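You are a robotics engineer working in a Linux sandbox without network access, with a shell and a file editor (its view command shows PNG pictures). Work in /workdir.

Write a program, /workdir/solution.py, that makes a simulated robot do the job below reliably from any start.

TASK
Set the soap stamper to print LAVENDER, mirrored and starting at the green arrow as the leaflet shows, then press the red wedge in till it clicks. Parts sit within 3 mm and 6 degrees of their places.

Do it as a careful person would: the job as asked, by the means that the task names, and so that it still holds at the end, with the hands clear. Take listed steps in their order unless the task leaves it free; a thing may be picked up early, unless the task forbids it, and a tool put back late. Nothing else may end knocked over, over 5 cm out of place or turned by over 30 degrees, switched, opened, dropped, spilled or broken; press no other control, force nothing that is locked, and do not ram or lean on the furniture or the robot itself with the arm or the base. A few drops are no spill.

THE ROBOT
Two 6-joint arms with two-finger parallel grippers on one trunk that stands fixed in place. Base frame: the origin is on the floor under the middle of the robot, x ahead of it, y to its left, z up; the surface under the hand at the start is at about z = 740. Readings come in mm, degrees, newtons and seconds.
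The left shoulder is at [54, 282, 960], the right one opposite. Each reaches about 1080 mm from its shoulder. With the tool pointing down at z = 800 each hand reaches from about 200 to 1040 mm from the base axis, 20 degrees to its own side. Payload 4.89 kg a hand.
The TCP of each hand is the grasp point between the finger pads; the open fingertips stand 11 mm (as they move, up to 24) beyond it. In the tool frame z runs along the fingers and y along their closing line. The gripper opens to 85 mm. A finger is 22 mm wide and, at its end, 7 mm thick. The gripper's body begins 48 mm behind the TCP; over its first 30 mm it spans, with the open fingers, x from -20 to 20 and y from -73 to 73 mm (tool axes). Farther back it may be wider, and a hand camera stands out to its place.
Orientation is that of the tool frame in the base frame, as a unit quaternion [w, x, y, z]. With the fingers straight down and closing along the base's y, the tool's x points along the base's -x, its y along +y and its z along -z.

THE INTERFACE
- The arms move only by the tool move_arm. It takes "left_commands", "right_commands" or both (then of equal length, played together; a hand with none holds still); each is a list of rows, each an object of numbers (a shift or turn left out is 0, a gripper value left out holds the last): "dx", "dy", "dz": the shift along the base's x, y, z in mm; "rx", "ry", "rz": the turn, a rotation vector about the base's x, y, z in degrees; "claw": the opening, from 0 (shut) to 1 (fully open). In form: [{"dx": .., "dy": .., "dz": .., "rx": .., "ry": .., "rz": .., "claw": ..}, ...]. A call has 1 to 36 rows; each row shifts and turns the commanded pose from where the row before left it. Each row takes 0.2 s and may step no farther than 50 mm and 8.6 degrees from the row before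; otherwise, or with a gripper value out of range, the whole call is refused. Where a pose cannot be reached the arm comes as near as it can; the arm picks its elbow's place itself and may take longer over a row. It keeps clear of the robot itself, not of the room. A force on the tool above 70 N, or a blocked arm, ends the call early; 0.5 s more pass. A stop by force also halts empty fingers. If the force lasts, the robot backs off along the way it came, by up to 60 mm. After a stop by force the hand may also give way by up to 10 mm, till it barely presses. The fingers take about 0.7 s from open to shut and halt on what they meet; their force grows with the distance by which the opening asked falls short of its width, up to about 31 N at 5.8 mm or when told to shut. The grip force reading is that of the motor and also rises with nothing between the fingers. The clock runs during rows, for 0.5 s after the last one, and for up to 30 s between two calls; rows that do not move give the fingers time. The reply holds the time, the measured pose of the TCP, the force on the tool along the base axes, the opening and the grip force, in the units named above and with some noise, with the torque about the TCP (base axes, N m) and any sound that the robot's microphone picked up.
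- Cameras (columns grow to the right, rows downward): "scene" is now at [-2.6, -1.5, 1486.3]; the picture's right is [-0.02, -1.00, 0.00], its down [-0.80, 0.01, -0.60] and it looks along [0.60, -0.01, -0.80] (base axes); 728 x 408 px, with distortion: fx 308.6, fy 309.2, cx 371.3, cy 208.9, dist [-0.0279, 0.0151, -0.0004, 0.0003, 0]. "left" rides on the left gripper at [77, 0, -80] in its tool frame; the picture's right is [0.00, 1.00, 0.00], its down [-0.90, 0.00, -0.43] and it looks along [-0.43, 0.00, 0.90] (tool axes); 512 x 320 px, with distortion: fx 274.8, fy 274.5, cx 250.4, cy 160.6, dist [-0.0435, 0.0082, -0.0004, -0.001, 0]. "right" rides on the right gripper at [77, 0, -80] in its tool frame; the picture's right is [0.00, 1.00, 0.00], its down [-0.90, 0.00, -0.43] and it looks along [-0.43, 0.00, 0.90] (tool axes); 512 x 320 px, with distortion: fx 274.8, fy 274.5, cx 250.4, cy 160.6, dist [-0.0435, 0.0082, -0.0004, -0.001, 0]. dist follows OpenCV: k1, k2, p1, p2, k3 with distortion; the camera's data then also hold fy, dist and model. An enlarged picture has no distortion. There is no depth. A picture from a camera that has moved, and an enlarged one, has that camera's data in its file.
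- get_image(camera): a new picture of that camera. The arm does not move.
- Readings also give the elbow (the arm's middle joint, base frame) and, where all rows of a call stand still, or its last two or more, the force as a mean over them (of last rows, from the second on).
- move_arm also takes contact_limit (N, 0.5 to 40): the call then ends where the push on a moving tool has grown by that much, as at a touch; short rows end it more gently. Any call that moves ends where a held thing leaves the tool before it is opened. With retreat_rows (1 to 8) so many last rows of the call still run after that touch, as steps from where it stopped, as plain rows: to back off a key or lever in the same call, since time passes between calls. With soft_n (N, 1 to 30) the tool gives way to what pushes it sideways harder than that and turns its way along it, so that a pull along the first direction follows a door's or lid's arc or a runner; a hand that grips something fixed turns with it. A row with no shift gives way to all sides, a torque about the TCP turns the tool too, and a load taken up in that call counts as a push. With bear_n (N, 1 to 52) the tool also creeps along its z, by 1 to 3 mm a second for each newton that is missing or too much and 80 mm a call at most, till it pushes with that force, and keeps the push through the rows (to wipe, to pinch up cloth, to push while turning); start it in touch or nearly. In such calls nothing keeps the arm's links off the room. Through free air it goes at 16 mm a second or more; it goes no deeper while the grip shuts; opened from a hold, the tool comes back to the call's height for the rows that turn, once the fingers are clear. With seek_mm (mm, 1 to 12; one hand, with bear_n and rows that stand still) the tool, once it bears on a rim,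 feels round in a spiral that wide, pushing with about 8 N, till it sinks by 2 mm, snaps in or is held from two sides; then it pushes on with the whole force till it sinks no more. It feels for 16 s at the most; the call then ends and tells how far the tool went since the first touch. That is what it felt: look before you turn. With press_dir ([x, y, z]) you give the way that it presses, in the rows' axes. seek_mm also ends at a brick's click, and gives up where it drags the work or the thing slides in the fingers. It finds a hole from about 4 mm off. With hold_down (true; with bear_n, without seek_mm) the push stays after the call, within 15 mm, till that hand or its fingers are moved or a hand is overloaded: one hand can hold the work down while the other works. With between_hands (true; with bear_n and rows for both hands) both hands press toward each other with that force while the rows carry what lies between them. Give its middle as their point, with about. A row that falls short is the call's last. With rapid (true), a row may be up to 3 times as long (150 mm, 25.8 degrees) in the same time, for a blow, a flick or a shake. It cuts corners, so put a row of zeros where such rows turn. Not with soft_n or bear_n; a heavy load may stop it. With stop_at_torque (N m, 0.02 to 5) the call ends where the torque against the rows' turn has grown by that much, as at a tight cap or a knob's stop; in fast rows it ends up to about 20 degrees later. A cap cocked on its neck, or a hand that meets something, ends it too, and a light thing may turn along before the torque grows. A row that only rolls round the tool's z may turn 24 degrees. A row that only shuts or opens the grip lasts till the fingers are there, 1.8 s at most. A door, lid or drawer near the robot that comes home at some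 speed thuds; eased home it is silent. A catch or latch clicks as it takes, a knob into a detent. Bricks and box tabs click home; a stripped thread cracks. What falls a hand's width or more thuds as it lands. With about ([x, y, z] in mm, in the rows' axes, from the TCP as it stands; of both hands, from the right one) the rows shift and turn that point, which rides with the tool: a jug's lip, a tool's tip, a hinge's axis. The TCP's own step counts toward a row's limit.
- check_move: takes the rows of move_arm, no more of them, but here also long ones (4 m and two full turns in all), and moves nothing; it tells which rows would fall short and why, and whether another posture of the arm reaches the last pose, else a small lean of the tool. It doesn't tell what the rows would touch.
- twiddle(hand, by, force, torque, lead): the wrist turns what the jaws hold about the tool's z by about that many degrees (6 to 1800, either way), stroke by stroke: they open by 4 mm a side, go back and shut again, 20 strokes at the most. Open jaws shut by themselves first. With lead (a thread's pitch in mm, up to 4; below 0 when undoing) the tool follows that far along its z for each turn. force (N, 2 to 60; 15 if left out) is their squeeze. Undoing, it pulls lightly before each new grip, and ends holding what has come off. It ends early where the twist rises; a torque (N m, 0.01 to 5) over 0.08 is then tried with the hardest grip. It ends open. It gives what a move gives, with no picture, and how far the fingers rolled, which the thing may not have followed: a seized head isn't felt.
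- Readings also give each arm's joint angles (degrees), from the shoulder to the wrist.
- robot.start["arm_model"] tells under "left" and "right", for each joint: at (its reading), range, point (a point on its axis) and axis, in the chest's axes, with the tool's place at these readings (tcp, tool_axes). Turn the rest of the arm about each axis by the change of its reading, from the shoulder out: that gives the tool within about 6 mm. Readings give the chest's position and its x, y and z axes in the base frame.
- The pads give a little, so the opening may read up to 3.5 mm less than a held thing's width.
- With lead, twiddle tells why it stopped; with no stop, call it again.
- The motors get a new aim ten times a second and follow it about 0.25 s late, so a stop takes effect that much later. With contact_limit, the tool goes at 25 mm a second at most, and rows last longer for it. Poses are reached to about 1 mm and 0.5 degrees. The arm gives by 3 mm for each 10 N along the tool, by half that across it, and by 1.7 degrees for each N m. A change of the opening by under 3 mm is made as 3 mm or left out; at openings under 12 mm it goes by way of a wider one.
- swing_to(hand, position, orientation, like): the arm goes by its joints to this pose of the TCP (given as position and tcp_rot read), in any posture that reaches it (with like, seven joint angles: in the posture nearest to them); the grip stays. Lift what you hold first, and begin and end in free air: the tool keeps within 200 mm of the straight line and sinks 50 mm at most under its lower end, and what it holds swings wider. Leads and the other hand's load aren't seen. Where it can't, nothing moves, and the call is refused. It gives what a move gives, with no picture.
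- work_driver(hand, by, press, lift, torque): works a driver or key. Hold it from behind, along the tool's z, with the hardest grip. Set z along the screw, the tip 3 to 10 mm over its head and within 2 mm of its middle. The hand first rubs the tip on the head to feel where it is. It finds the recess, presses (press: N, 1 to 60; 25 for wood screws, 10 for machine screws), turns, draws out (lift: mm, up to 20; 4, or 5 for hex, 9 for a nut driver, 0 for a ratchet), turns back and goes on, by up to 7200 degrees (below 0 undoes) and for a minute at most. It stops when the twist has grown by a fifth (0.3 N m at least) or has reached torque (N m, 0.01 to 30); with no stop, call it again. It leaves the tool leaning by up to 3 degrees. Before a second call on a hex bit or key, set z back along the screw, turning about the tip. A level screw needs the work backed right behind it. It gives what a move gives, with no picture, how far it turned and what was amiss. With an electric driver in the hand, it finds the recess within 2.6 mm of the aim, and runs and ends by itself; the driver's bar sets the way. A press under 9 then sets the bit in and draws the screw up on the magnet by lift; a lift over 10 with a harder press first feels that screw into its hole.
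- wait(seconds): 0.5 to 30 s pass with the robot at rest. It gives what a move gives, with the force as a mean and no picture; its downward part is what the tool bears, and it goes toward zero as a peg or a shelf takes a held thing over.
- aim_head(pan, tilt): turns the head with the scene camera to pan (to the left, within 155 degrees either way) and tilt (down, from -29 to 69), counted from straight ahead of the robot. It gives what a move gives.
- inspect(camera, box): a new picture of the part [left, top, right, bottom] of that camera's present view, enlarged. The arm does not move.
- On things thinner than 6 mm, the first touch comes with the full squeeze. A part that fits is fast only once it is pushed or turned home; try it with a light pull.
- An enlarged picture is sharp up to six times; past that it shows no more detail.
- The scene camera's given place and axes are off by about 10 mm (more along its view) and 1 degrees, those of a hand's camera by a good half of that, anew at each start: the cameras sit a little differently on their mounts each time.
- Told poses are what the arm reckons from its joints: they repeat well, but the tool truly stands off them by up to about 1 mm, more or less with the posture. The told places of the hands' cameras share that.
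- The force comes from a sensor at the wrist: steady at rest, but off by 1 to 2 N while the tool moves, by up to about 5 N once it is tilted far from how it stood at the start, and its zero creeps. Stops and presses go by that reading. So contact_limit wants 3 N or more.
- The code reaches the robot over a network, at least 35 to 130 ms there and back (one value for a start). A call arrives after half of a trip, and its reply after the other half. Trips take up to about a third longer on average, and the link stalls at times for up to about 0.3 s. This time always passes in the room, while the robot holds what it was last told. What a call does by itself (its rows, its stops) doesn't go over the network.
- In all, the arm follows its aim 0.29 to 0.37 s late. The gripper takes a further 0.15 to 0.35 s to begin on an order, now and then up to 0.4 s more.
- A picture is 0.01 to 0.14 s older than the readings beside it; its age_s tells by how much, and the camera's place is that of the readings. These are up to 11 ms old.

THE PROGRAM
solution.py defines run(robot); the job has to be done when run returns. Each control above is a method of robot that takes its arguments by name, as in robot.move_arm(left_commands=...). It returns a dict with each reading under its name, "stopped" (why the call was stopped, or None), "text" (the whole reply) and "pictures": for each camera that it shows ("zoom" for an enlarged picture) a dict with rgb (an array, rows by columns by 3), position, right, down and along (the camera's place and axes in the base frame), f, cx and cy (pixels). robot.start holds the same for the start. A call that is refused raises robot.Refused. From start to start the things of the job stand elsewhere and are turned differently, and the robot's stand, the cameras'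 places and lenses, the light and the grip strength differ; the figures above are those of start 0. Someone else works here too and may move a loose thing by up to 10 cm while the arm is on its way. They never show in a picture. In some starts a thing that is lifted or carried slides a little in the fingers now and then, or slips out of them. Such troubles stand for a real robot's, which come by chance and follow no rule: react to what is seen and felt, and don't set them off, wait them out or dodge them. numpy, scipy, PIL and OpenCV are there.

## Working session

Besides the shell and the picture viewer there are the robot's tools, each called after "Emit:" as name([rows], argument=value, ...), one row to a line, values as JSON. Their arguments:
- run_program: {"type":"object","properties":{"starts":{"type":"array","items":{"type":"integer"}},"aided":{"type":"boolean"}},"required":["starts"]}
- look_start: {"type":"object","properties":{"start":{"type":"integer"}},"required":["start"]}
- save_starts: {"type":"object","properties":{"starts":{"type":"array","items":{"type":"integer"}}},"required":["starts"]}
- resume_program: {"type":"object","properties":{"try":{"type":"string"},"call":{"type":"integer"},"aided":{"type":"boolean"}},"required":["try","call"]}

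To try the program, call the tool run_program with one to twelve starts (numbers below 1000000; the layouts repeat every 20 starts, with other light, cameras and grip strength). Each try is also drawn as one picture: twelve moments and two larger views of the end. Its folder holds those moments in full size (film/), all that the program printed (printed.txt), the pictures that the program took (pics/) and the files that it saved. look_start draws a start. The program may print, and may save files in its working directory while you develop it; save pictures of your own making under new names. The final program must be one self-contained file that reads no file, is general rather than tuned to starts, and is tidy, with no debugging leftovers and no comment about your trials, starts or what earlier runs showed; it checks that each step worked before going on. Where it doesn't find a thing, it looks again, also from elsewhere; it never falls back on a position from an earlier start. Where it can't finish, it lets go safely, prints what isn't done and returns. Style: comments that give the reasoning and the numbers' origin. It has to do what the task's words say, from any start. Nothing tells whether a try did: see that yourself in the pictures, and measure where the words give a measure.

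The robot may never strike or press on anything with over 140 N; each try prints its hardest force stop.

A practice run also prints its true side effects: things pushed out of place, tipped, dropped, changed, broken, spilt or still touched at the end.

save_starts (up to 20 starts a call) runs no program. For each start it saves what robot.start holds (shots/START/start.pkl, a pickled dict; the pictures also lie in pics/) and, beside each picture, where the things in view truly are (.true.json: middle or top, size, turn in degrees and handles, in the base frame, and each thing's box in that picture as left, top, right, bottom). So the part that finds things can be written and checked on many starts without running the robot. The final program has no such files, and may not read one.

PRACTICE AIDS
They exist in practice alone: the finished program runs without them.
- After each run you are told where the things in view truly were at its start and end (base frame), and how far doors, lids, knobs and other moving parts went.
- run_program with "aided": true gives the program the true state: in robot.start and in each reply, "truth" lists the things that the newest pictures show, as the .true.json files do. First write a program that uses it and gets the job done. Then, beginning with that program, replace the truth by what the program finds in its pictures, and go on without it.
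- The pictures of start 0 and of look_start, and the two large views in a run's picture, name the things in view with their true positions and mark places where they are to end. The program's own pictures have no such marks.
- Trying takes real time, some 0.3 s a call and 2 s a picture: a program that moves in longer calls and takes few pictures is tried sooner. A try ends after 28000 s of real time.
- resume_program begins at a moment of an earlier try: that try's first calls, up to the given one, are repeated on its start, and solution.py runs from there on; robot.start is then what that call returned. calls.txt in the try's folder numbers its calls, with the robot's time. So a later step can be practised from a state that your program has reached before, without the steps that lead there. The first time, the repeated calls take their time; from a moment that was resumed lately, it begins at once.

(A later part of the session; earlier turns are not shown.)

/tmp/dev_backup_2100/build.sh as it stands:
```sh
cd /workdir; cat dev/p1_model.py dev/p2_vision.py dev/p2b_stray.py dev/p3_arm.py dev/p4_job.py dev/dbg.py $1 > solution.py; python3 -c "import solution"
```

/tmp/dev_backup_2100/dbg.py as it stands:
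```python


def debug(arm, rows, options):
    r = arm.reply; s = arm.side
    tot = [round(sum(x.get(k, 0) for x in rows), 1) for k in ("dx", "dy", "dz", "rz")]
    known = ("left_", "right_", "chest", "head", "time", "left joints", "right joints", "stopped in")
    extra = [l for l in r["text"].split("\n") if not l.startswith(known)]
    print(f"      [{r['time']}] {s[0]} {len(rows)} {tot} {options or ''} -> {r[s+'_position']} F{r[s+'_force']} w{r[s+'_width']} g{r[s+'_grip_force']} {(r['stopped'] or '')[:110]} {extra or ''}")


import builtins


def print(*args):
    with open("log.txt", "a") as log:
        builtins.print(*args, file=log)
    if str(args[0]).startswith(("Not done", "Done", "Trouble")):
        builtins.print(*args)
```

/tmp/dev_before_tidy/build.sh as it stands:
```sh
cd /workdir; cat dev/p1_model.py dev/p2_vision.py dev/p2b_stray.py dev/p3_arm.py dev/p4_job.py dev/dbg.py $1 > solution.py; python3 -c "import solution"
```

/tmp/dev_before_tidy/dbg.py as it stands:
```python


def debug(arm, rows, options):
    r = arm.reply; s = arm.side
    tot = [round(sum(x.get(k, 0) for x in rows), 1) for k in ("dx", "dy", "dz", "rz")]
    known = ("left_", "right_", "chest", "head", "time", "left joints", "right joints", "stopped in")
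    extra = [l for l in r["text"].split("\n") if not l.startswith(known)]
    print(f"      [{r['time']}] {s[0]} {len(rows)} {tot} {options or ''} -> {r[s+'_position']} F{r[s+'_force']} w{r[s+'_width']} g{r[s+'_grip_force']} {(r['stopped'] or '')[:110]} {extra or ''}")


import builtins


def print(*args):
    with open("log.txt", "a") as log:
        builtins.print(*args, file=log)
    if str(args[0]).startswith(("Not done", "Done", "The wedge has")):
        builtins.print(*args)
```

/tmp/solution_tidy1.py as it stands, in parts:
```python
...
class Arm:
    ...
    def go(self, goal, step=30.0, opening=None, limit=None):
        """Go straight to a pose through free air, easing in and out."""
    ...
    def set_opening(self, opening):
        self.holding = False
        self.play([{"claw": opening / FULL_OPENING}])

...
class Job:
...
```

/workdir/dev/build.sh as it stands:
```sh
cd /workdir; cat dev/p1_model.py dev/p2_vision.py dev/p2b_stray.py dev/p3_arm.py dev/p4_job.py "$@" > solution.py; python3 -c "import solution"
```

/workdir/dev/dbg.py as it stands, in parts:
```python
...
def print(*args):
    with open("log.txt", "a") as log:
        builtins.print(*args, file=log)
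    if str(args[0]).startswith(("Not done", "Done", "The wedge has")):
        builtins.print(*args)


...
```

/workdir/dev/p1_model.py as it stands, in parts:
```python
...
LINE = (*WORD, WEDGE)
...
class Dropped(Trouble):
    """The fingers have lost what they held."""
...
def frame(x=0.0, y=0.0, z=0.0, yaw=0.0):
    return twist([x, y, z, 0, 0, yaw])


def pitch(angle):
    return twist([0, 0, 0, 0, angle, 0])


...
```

View /workdir/runs/023_start218/film.png

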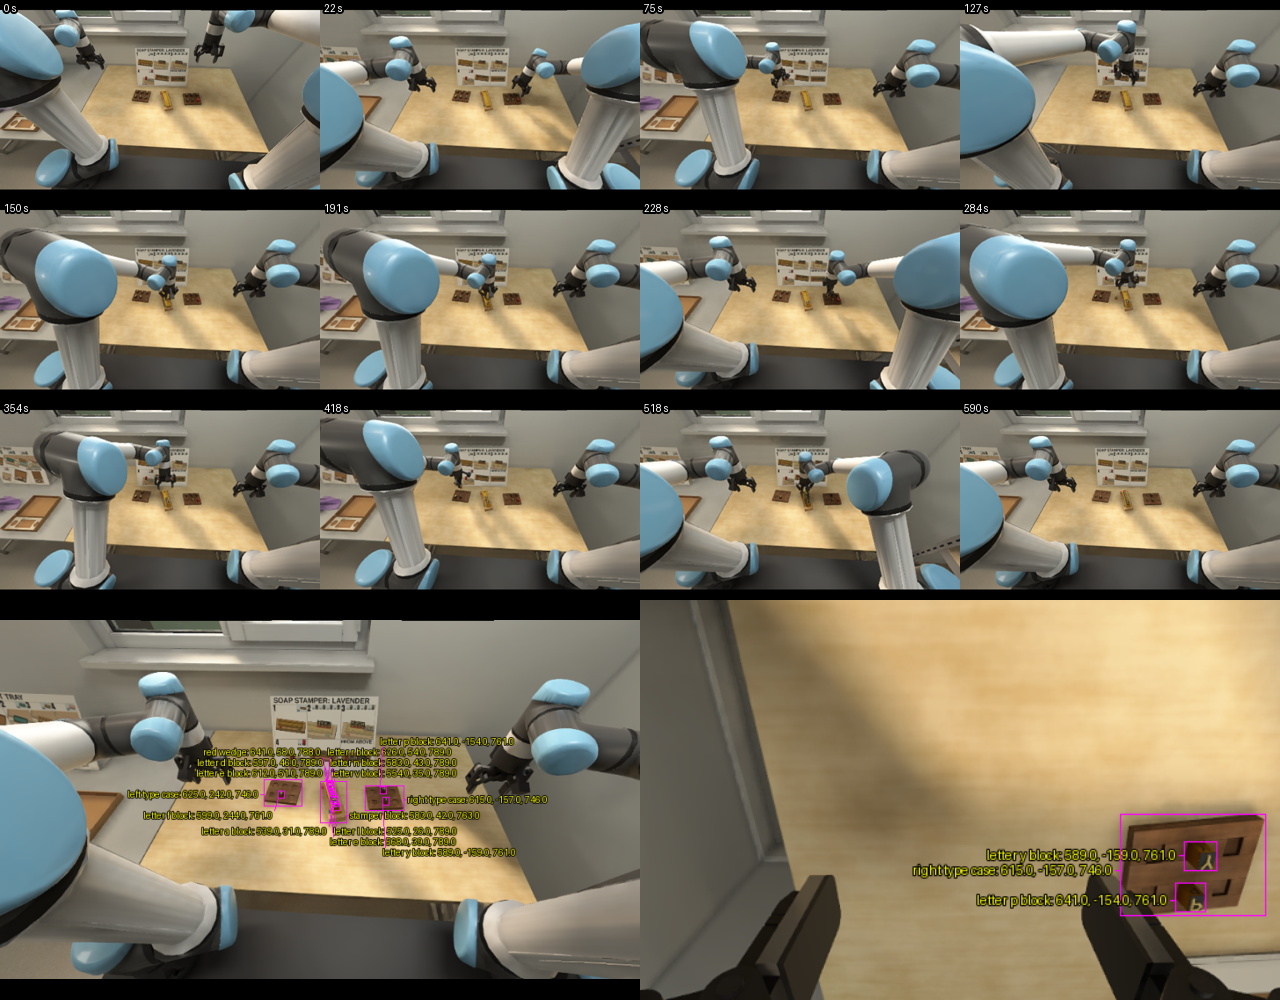

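```bash
cd /workdir && ls runs/023_start218 runs/023_start218/film; cat dev/h_drop.py; cat dev/h_carry.py; cat dev/dbg.py; cat dev/brief.sh
```

```text
runs/023_start218:
calls.txt
film
film.png
pics
printed.txt
solution.py

runs/023_start218/film:
00_0s.png
01_22s.png
02_75s.png
03_127s.png
04_150s.png
05_191s.png
06_228s.png
07_284s.png
08_354s.png
09_418s.png
10_518s.png
11_590s.png


# Practice only: lets blocks fall over the stamper, and logs the truth beside what is found.
import pickle
_bring, _find_stray, _init = Job.bring, find_stray, Job.__init__
STATE = {}


def init(self, robot):
    _init(self, robot)
    rng = STATE["rng"] = np.random.default_rng(int(abs(robot.start["left_position"][0] * 10 + robot.start["right_position"][1] * 1000)) + SEED)
    STATE["slots"] = set(rng.choice(SLOTS, COUNT, replace=False).tolist())
    STATE["job"], STATE["n"] = self, 0


def bring(self, block, held, flipped):
    arm, rng = block.arm, STATE["rng"]
    if len(self.line) in STATE["slots"]:
        STATE["slots"].discard(len(self.line))
        off = (rng.uniform(-25, 40), rng.normal() * SPREAD, CLEAR_Z - FLOOR_Z, rng.normal() * 12)
        arm.go(self.stamper @ self.entry() @ frame(*off) @ inv(held) @ pitch(rng.normal() * 5))
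        arm.set_opening(45)
        print("SABOTAGE", block.kind, np.round(off, 1))
        raise Dropped("let go on purpose")
    return _bring(self, block, held, flipped)


def find_stray(views, kind, middle, half, solids):
    pose, score = _find_stray(views, kind, middle, half, solids)
    job = STATE["job"]
    side = min(job.arms, key=lambda a: norm(a.position - views[-1].picture.eye)).side
    truth = job.robot.get_image(camera=side).get("truth") or []
    names = [t for t in truth if t["name"].startswith("red wedge" if kind == WEDGE else f"letter {kind.lower()} ")]
    print("   TRUTH", [(t["centre"], t["tilt"], t["yaw"]) for t in names])
    STATE["n"] += 1
    flat = lambda b: dict(b.__dict__)
    pickle.dump(dict(kind=kind, middle=middle, half=half, solids=[flat(b) for b in solids], blocks=[flat(b) for b in job.block_boxes()],
                     stamper=job.stamper, truth=names, pose=pose, score=score,
                     pictures=[{**v.picture.__dict__, "rgb": v.picture.rgb.astype(np.float16), "blinds": [flat(b) for b in v.picture.blinds]} for v in views]),
                open(f"stray{STATE['n']:02d}.pkl", "wb"))
    return pose, score


Job.__init__, Job.bring = init, bring


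def bring(self, block, held, flipped):
    arm, rng = block.arm, STATE["rng"]
    n = len(self.line)
    if n in STATE["slots"]:
        STATE["slots"].discard(n)
        way = (self.stamper @ self.entry() @ frame(z=CLEAR_Z - FLOOR_Z) @ inv(held))[:3, 3] - arm.position
        count = int(norm(way) / 25)
        k = int(rng.uniform(0, 1) ** 1.5 * (count - 1))
        rows = [row(way / count, rng.normal(size=3) * (1, 1, 3)) for _ in range(min(count, k + 4))]
        rows[k]["claw"] = 0.5
        arm.holding = False
        arm.play(rows)
        print("SABOTAGE", block.kind, k, count)
        raise Dropped("let go on purpose")
    return _bring(self, block, held, flipped)


_set = Job.set_block


def set_block(self, block):
    rng, n = STATE["rng"], len(self.line)
    moves = STATE.setdefault("moves", dict(zip(rng.choice(9, 2, replace=False).tolist(), ("case", "stamper"))))
    what = moves.pop(n, None)
    if what:
        a = rng.uniform(0, 6.28)
        at = (block.arm.case if what == "case" else self.stamper)[:3, 3]
        d = rng.uniform(20, 100)
        move = frame(*at) @ frame(d * np.cos(a), d * np.sin(a), 0, rng.uniform(-25, 25)) @ frame(*-at)
        print("SABOTAGE belief", what, round(d))
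        if what == "case":
            block.arm.case = move @ block.arm.case
            for b in self.stock:
                if b.arm is block.arm:
                    b.pose = move @ b.pose
        else:
            self.stamper = move @ self.stamper
    return _set(self, block)


Job.bring, Job.set_block = bring, set_block


import builtins


def print(*args):
    with open("log.txt", "a") as log:
        builtins.print(*args, file=log)
    if str(args[0]).startswith(("Not done", "Done", "The wedge has")):
        builtins.print(*args)


class Spy:
    def __init__(self, robot):
        self._robot = robot

    def __getattr__(self, name):
        return getattr(self._robot, name)

    def move_arm(self, **k):
        r = self._robot.move_arm(**k)
        s = "left" if "left_commands" in k else "right"
        rows = k[s + "_commands"]
        tot = [round(sum(x.get(q, 0) for x in rows), 1) for q in ("dx", "dy", "dz", "rz")]
        known = ("left_", "right_", "chest", "head", "time", "left joints", "right joints", "stopped in")
        extra = [l for l in r["text"].split("\n") if not l.startswith(known)]
        print(f"      [{r['time']}] {s[0]} {len(rows)} {tot} {k.get('contact_limit', '')} -> {r[s+'_position']} F{r[s+'_force']} w{r[s+'_width']} {(r['stopped'] or '')[:110]} {extra or ''}")
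        return r


def spy(owner, name, show):
    old = getattr(owner, name) if owner else globals()[name]

    def new(*a, **k):
        r = old(*a, **k)
        print("  ", name, *show(r, *a))
        return r
    setattr(owner, name, new) if owner else globals().update({name: new})


spy(None, "find_stray", lambda r, v, kind, *a: (middle_of(kind, r[0]).round(1), r[0][:3, 2].round(2), round(r[1], 2)))
spy(None, "solve_camera", lambda r, v, p: (len(v), round(r[2], 2), r[0][:3, 3].round(2), turn_of(r[0]).round(2), r[1]))
spy(None, "fit_held", lambda r, *a: (r is not None,))
spy(None, "fit_stamper", lambda r, *a: (None,) if r is None else (r[:3, 3].round(1), yaw_of(r).round(1)))
spy(None, "find_standing", lambda r, *a: [k for k, _ in r])
spy(Job, "check_line", lambda r, j, *a: ["unseen", *[b.kind for b in r], "|", *[f"{b.kind} {b.place[0, 3] - slot_x(i):.1f} {b.place[1, 3]:.1f} {yaw_of(b.place):.1f} |" for i, b in enumerate(j.line)]])
_run = run


def run(robot):
    _run(Spy(robot))
for d in "$@"; do echo "== $d"; grep  "SABO\|stray\|plan\|Trouble\|unseen [A-Zw]" $d/log.txt | cut -c1-150 | uniq | sed 's/stray .*\] \(0\.[0-9]*\|1\.[0-9]*\)$/s\1/' | tr '\n' ';' | sed 's/  */ /g; s/SABO/\nSABO/g; s/Trouble: let go on purpose;//g'; echo; done
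```

```bash
cd /workdir && cat > dev/h_paths.py <<'E'


# Practice only: forces the rarely used paths.
_heads, _survey, _bring2 = Job.head_pictures, Job.survey, Job.bring
MODE = {}


def head_pictures(self):
    for i, picture in enumerate(_heads(self)):
        if i < MODE["blind"]:
            print("SABOTAGE blind head", i)
            picture.rgb = picture.rgb * 0 + 100
        yield picture


def survey(self):
    s = self.robot.start
    rng = MODE["rng"] = np.random.default_rng(int(abs(s["left_position"][0] * 10 + s["right_position"][1] * 1000)) + 5)
    MODE["blind"] = rng.integers(1, 4)
    MODE["slot"] = rng.integers(9)
    _survey(self)
    kind = rng.choice(list(LINE))
    self.stock.remove(next(b for b in self.stock if b.kind == kind))
    print("SABOTAGE forgot", kind)


def bring(self, block, held, flipped):
    arm, rng = block.arm, MODE["rng"]
    if len(self.line) == MODE["slot"]:
        MODE["slot"] = None
        other = next(a for a in self.arms if a is not arm)
        at = (self.stamper[:3, 3] + other.case[:3, 3]) / 2 + (-100, 0, 0)
        arm.go(frame(*(at - arm.position)[:2]) @ arm.pose @ pitch(rng.normal() * 10))
        arm.set_opening(45)
        print("SABOTAGE far drop", block.kind)
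        raise Dropped("let go on purpose")
    return _bring2(self, block, held, flipped)


Job.head_pictures, Job.survey, Job.bring = head_pictures, survey, bring
E
sh dev/build.sh dev/dbg.py dev/h_paths.py
```

```text
(no output)
```

Emit:
run_program(starts=[41,46,53,59], aided=true)

```text
start 41: the program ran to its end; ended at 786 s after 373 calls; force stops 0; side effects: none; picture: runs/024_start41/film.png
truly, at the start (base frame, mm): stamper block middle [532.0, -43.0, 763.0], turned -29.0 degrees; letter l block middle [522.0, 152.0, 761.0], turned -94.0 degrees; letter a block middle [580.0, 228.0, 761.0], turned -94.0 degrees; letter v block middle [528.0, -162.0, 761.0], turned -92.0 degrees; letter e block middle [528.0, 232.0, 761.0], turned -94.0 degrees; letter n block middle [580.0, -164.0, 761.0], turned -92.0 degrees; letter d block middle [577.0, 188.0, 761.0], turned -94.0 degrees; letter e block middle [574.0, 148.0, 761.0], turned -94.0 degrees; letter r block middle [577.0, -243.0, 761.0], turned -92.0 degrees; red wedge middle [525.0, -242.0, 759.0], turned -92.0 degrees; letter f block middle [525.0, 192.0, 761.0], turned -94.0 degrees; left type case middle [551.0, 190.0, 746.0], turned -94.0 degrees; letter y block middle [527.0, -202.0, 761.0], turned -92.0 degrees; letter p block middle [578.0, -203.0, 761.0], turned -92.0 degrees; right type case middle [553.0, -203.0, 746.0], turned -92.0 degrees; stamp leaflet middle [787.0, -79.0, 873.0], turned -92.0 degrees
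truly, at the end (base frame, mm): stamper block middle [532.0, -43.0, 763.0], turned -29.0 degrees; letter l block middle [585.0, -72.0, 789.0], turned -29.0 degrees; letter a block middle [572.0, -66.0, 789.0], turned -29.0 degrees; letter v block middle [559.0, -58.0, 789.0], turned -29.0 degrees; letter e block middle [546.0, -50.0, 789.0], turned -29.0 degrees; letter n block middle [533.0, -43.0, 789.0], turned -29.0 degrees; letter d block middle [520.0, -36.0, 789.0], turned -29.0 degrees; letter e block middle [507.0, -29.0, 789.0], turned -29.0 degrees; letter r block middle [493.0, -22.0, 789.0], turned -29.0 degrees; red wedge middle [480.0, -14.0, 788.0], turned -29.0 degrees; letter y block middle [527.0, -202.0, 761.0], turned -92.0 degrees; letter f block middle [525.0, 192.0, 761.0], turned -94.0 degrees; letter p block middle [578.0, -203.0, 761.0], turned -92.0 degrees; right type case middle [553.0, -203.0, 746.0], turned -92.0 degrees; left type case middle [551.0, 190.0, 746.0], turned -94.0 degrees
Done: the line reads LAVENDER, and the wedge has clicked

start 46: the program ran to its end; ended at 971 s after 402 calls; force stops 0; side effects: none; picture: runs/024_start46/film.png
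truly, at the start (base frame, mm): stamper block middle [558.0, -14.0, 763.0], turned 50.0 degrees; letter l block middle [549.0, 158.0, 761.0], turned -88.0 degrees; letter a block middle [598.0, 240.0, 761.0], turned -88.0 degrees; letter v block middle [547.0, -167.0, 761.0], turned -97.0 degrees; letter e block middle [546.0, 238.0, 761.0], turned -88.0 degrees; letter n block middle [598.0, -173.0, 761.0], turned -97.0 degrees; letter d block middle [599.0, 200.0, 761.0], turned -88.0 degrees; letter e block middle [601.0, 160.0, 761.0], turned -88.0 degrees; letter r block middle [589.0, -252.0, 761.0], turned -97.0 degrees; red wedge middle [537.0, -246.0, 759.0], turned -97.0 degrees; letter p block middle [593.0, -213.0, 761.0], turned -97.0 degrees; letter y block middle [542.0, -207.0, 761.0], turned -97.0 degrees; right type case middle [568.0, -210.0, 746.0], turned -97.0 degrees; stamp leaflet middle [827.0, -38.0, 873.0], turned -80.0 degrees; letter f block middle [547.0, 198.0, 761.0], turned -88.0 degrees; left type case middle [573.0, 199.0, 746.0], turned -88.0 degrees
truly, at the end (base frame, mm): stamper block middle [558.0, -14.0, 763.0], turned 50.0 degrees; letter l block middle [597.0, 32.0, 789.0], turned 50.0 degrees; letter a block middle [587.0, 21.0, 789.0], turned 50.0 degrees; letter v block middle [578.0, 9.0, 789.0], turned 50.0 degrees; letter e block middle [567.0, -2.0, 789.0], turned 50.0 degrees; letter n block middle [558.0, -13.0, 789.0], turned 50.0 degrees; letter d block middle [549.0, -25.0, 789.0], turned 50.0 degrees; letter e block middle [539.0, -36.0, 789.0], turned 50.0 degrees; letter r block middle [529.0, -48.0, 789.0], turned 50.0 degrees; red wedge middle [519.0, -60.0, 788.0], turned 49.0 degrees; letter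 y block middle [542.0, -207.0, 761.0], turned -97.0 degrees; letter f block middle [547.0, 198.0, 761.0], turned -88.0 degrees; letter p block middle [593.0, -213.0, 761.0], turned -97.0 degrees; right type case middle [568.0, -210.0, 746.0], turned -97.0 degrees; left type case middle [573.0, 199.0, 746.0], turned -88.0 degrees
Done: the line reads LAVENDER, and the wedge has clicked

start 53: the program ran to its end; ended at 610 s after 328 calls; force stops 0; side effects: none; picture: runs/024_start53/film.png
truly, at the start (base frame, mm): stamper block middle [567.0, -19.0, 763.0], turned 134.0 degrees; letter l block middle [528.0, 155.0, 761.0], turned -95.0 degrees; letter a block middle [587.0, 230.0, 761.0], turned -95.0 degrees; letter v block middle [545.0, -162.0, 761.0], turned -85.0 degrees; letter e block middle [535.0, 235.0, 761.0], turned -95.0 degrees; letter n block middle [597.0, -158.0, 761.0], turned -85.0 degrees; letter d block middle [583.0, 190.0, 761.0], turned -95.0 degrees; letter e block middle [579.0, 150.0, 761.0], turned -95.0 degrees; letter r block middle [604.0, -237.0, 761.0], turned -85.0 degrees; red wedge middle [552.0, -242.0, 759.0], turned -85.0 degrees; letter p block middle [601.0, -198.0, 761.0], turned -85.0 degrees; letter y block middle [549.0, -202.0, 761.0], turned -85.0 degrees; right type case middle [575.0, -200.0, 746.0], turned -85.0 degrees; letter f block middle [531.0, 195.0, 761.0], turned -95.0 degrees; left type case middle [557.0, 192.0, 746.0], turned -95.0 degrees; stamp leaflet middle [834.0, 40.0, 873.0], turned -84.0 degrees
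truly, at the end (base frame, mm): stamper block middle [566.0, -19.0, 763.0], turned 134.0 degrees; letter l block middle [524.0, 24.0, 789.0], turned 134.0 degrees; letter a block middle [535.0, 13.0, 789.0], turned 134.0 degrees; letter v block middle [545.0, 3.0, 789.0], turned 134.0 degrees; letter e block middle [555.0, -8.0, 789.0], turned 134.0 degrees; letter n block middle [566.0, -19.0, 789.0], turned 134.0 degrees; letter d block middle [577.0, -30.0, 789.0], turned 134.0 degrees; letter e block middle [587.0, -40.0, 789.0], turned 134.0 degrees; letter r block middle [598.0, -51.0, 789.0], turned 134.0 degrees; red wedge middle [609.0, -62.0, 788.0], turned 134.0 degrees; letter y block middle [549.0, -202.0, 761.0], turned -85.0 degrees; letter f block middle [531.0, 195.0, 761.0], turned -95.0 degrees; left type case middle [557.0, 192.0, 746.0], turned -95.0 degrees; right type case middle [575.0, -200.0, 746.0], turned -85.0 degrees; letter p block middle [601.0, -198.0, 761.0], turned -85.0 degrees
Done: the line reads LAVENDER, and the wedge has clicked

start 59: the program ran to its end; ended at 773 s after 373 calls; force stops 0; side effects: none; picture: runs/024_start59/film.png
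truly, at the start (base frame, mm): stamper block middle [568.0, -7.0, 763.0], turned -56.0 degrees; letter l block middle [537.0, 149.0, 761.0], turned -91.0 degrees; letter a block middle [591.0, 228.0, 761.0], turned -91.0 degrees; letter v block middle [526.0, -160.0, 761.0], turned -89.0 degrees; letter e block middle [539.0, 229.0, 761.0], turned -91.0 degrees; letter n block middle [578.0, -160.0, 761.0], turned -89.0 degrees; letter d block middle [590.0, 188.0, 761.0], turned -91.0 degrees; letter e block middle [589.0, 148.0, 761.0], turned -91.0 degrees; letter r block middle [579.0, -240.0, 761.0], turned -89.0 degrees; red wedge middle [527.0, -240.0, 759.0], turned -89.0 degrees; letter y block middle [526.0, -200.0, 761.0], turned -89.0 degrees; letter p block middle [578.0, -200.0, 761.0], turned -89.0 degrees; right type case middle [552.0, -200.0, 746.0], turned -89.0 degrees; letter f block middle [538.0, 189.0, 761.0], turned -91.0 degrees; left type case middle [564.0, 189.0, 746.0], turned -91.0 degrees; stamp leaflet middle [811.0, 81.0, 873.0], turned -80.0 degrees
truly, at the end (base frame, mm): stamper block middle [568.0, -7.0, 763.0], turned -56.0 degrees; letter l block middle [602.0, -56.0, 789.0], turned -56.0 degrees; letter a block middle [594.0, -44.0, 789.0], turned -56.0 degrees; letter v block middle [586.0, -32.0, 789.0], turned -56.0 degrees; letter e block middle [552.0, 18.0, 789.0], turned -56.0 degrees; letter n block middle [569.0, -7.0, 789.0], turned -56.0 degrees; letter d block middle [561.0, 6.0, 789.0], turned -56.0 degrees; letter e block middle [577.0, -19.0, 789.0], turned -56.0 degrees; letter r block middle [544.0, 31.0, 789.0], turned -56.0 degrees; red wedge middle [535.0, 44.0, 788.0], turned -56.0 degrees;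 letter y block middle [526.0, -200.0, 761.0], turned -89.0 degrees; letter f block middle [538.0, 189.0, 761.0], turned -91.0 degrees; letter p block middle [578.0, -200.0, 761.0], turned -89.0 degrees; right type case middle [552.0, -200.0, 746.0], turned -89.0 degrees; left type case middle [564.0, 189.0, 746.0], turned -91.0 degrees
Done: the line reads LAVENDER, and the wedge has clicked
```

```bash
cd /workdir && for d in runs/024_*; do echo "== $d"; grep "SABO\|stray\|Trouble\|is set\|holds" $d/log.txt | cut -c1-110 | tr '\n' ';' | sed 's/  */ /g'; echo; done; sh dev/build.sh; cmp solution.py /tmp/solution_tidy1.py
```

```text
== runs/024_start41
SABOTAGE blind head 0;The right case holds P N R Y V wedge;The left case holds F L E D E A;SABOTAGE forgot A;L is set;A is set;V is set;E is set;N is set;D is set;E is set;R is set;SABOTAGE far drop wedge;Trouble: let go on purpose; find_stray [446.2 172.5 747.4] [-0.03 -1. -0.01] 0.77; find_stray [446.5 172.5 748.6] [-0.05 -1. 0.01] 0.8; find_stray [401.3 257.9 747.1] [-0.01 -1. 0.02] 0.76; find_stray [401.5 257.9 748.6] [-0. -1. -0.] 0.81;wedge is set;
== runs/024_start46
SABOTAGE blind head 0;SABOTAGE blind head 1;SABOTAGE blind head 2;The right case holds Y P V N R wedge;The left case holds E L A D F E;SABOTAGE forgot N;SABOTAGE far drop L;Trouble: let go on purpose;L is set;A is set;V is set;E is set; find_stray [551.5 164.2 766.4] [-0.25 -0.45 -0.86] 0.23; find_stray [552.7 143.5 767.6] [-0.08 -0.16 -0.98] 0.25; find_stray [537.7 -32.4 794.4] [0.66 0.74 0.13] 0.22; find_stray [519.8 -51.6 787.8] [ 0.68 0.71 -0.16] 0.21; find_stray [518.1 -60.4 794.5] [ 0.26 0.57 -0.78] 0.24; find_stray [510.1 -52.6 799.6] [-0.36 0.32 -0.88] 0.22; find_stray [605.1 46.7 795. ] [ 0.05 -0.41 0.91] 0.2; find_stray [608.7 47. 798. ] [0.18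 0.08 0.98] 0.2; find_stray [548.6 239.7 764.4] [-0.35 -0.31 -0.88] 0.25; find_stray [548. 226.5 765.9] [-0.1 -0.55 -0.83] 0.24; find_stray [ 601.4 -154.3 765.9] [-0.63 0.1 -0.77] 0.27;N is set;D is set;E is set;R is set;wedge is set;
== runs/024_start53
SABOTAGE blind head 0;SABOTAGE blind head 1;The right case holds V Y R N P wedge;The left case holds A E F D L E;SABOTAGE forgot E;SABOTAGE far drop L;Trouble: let go on purpose;L is set;A is set;V is set;E is set;N is set;D is set;E is set;R is set;wedge is set;
== runs/024_start59
SABOTAGE blind head 0;The right case holds V Y P N R wedge;The left case holds F D L A E E;SABOTAGE forgot E;L is set;A is set;V is set;E is set;N is set;D is set;SABOTAGE far drop E;Trouble: let go on purpose; find_stray [ 466.6 -145.5 747.7] [ 0.07 -0.08 -0.99] 0.65; find_stray [ 467.1 -144.2 747.7] [ 0.06 -1. 0.02] 0.68; find_stray [ 404.6 -269.3 746.5] [-0.02 1. 0.04] 0.65; find_stray [ 404.8 -269.3 747.6] [0. 1. 0.03] 0.75;E is set;R is set;wedge is set;
```

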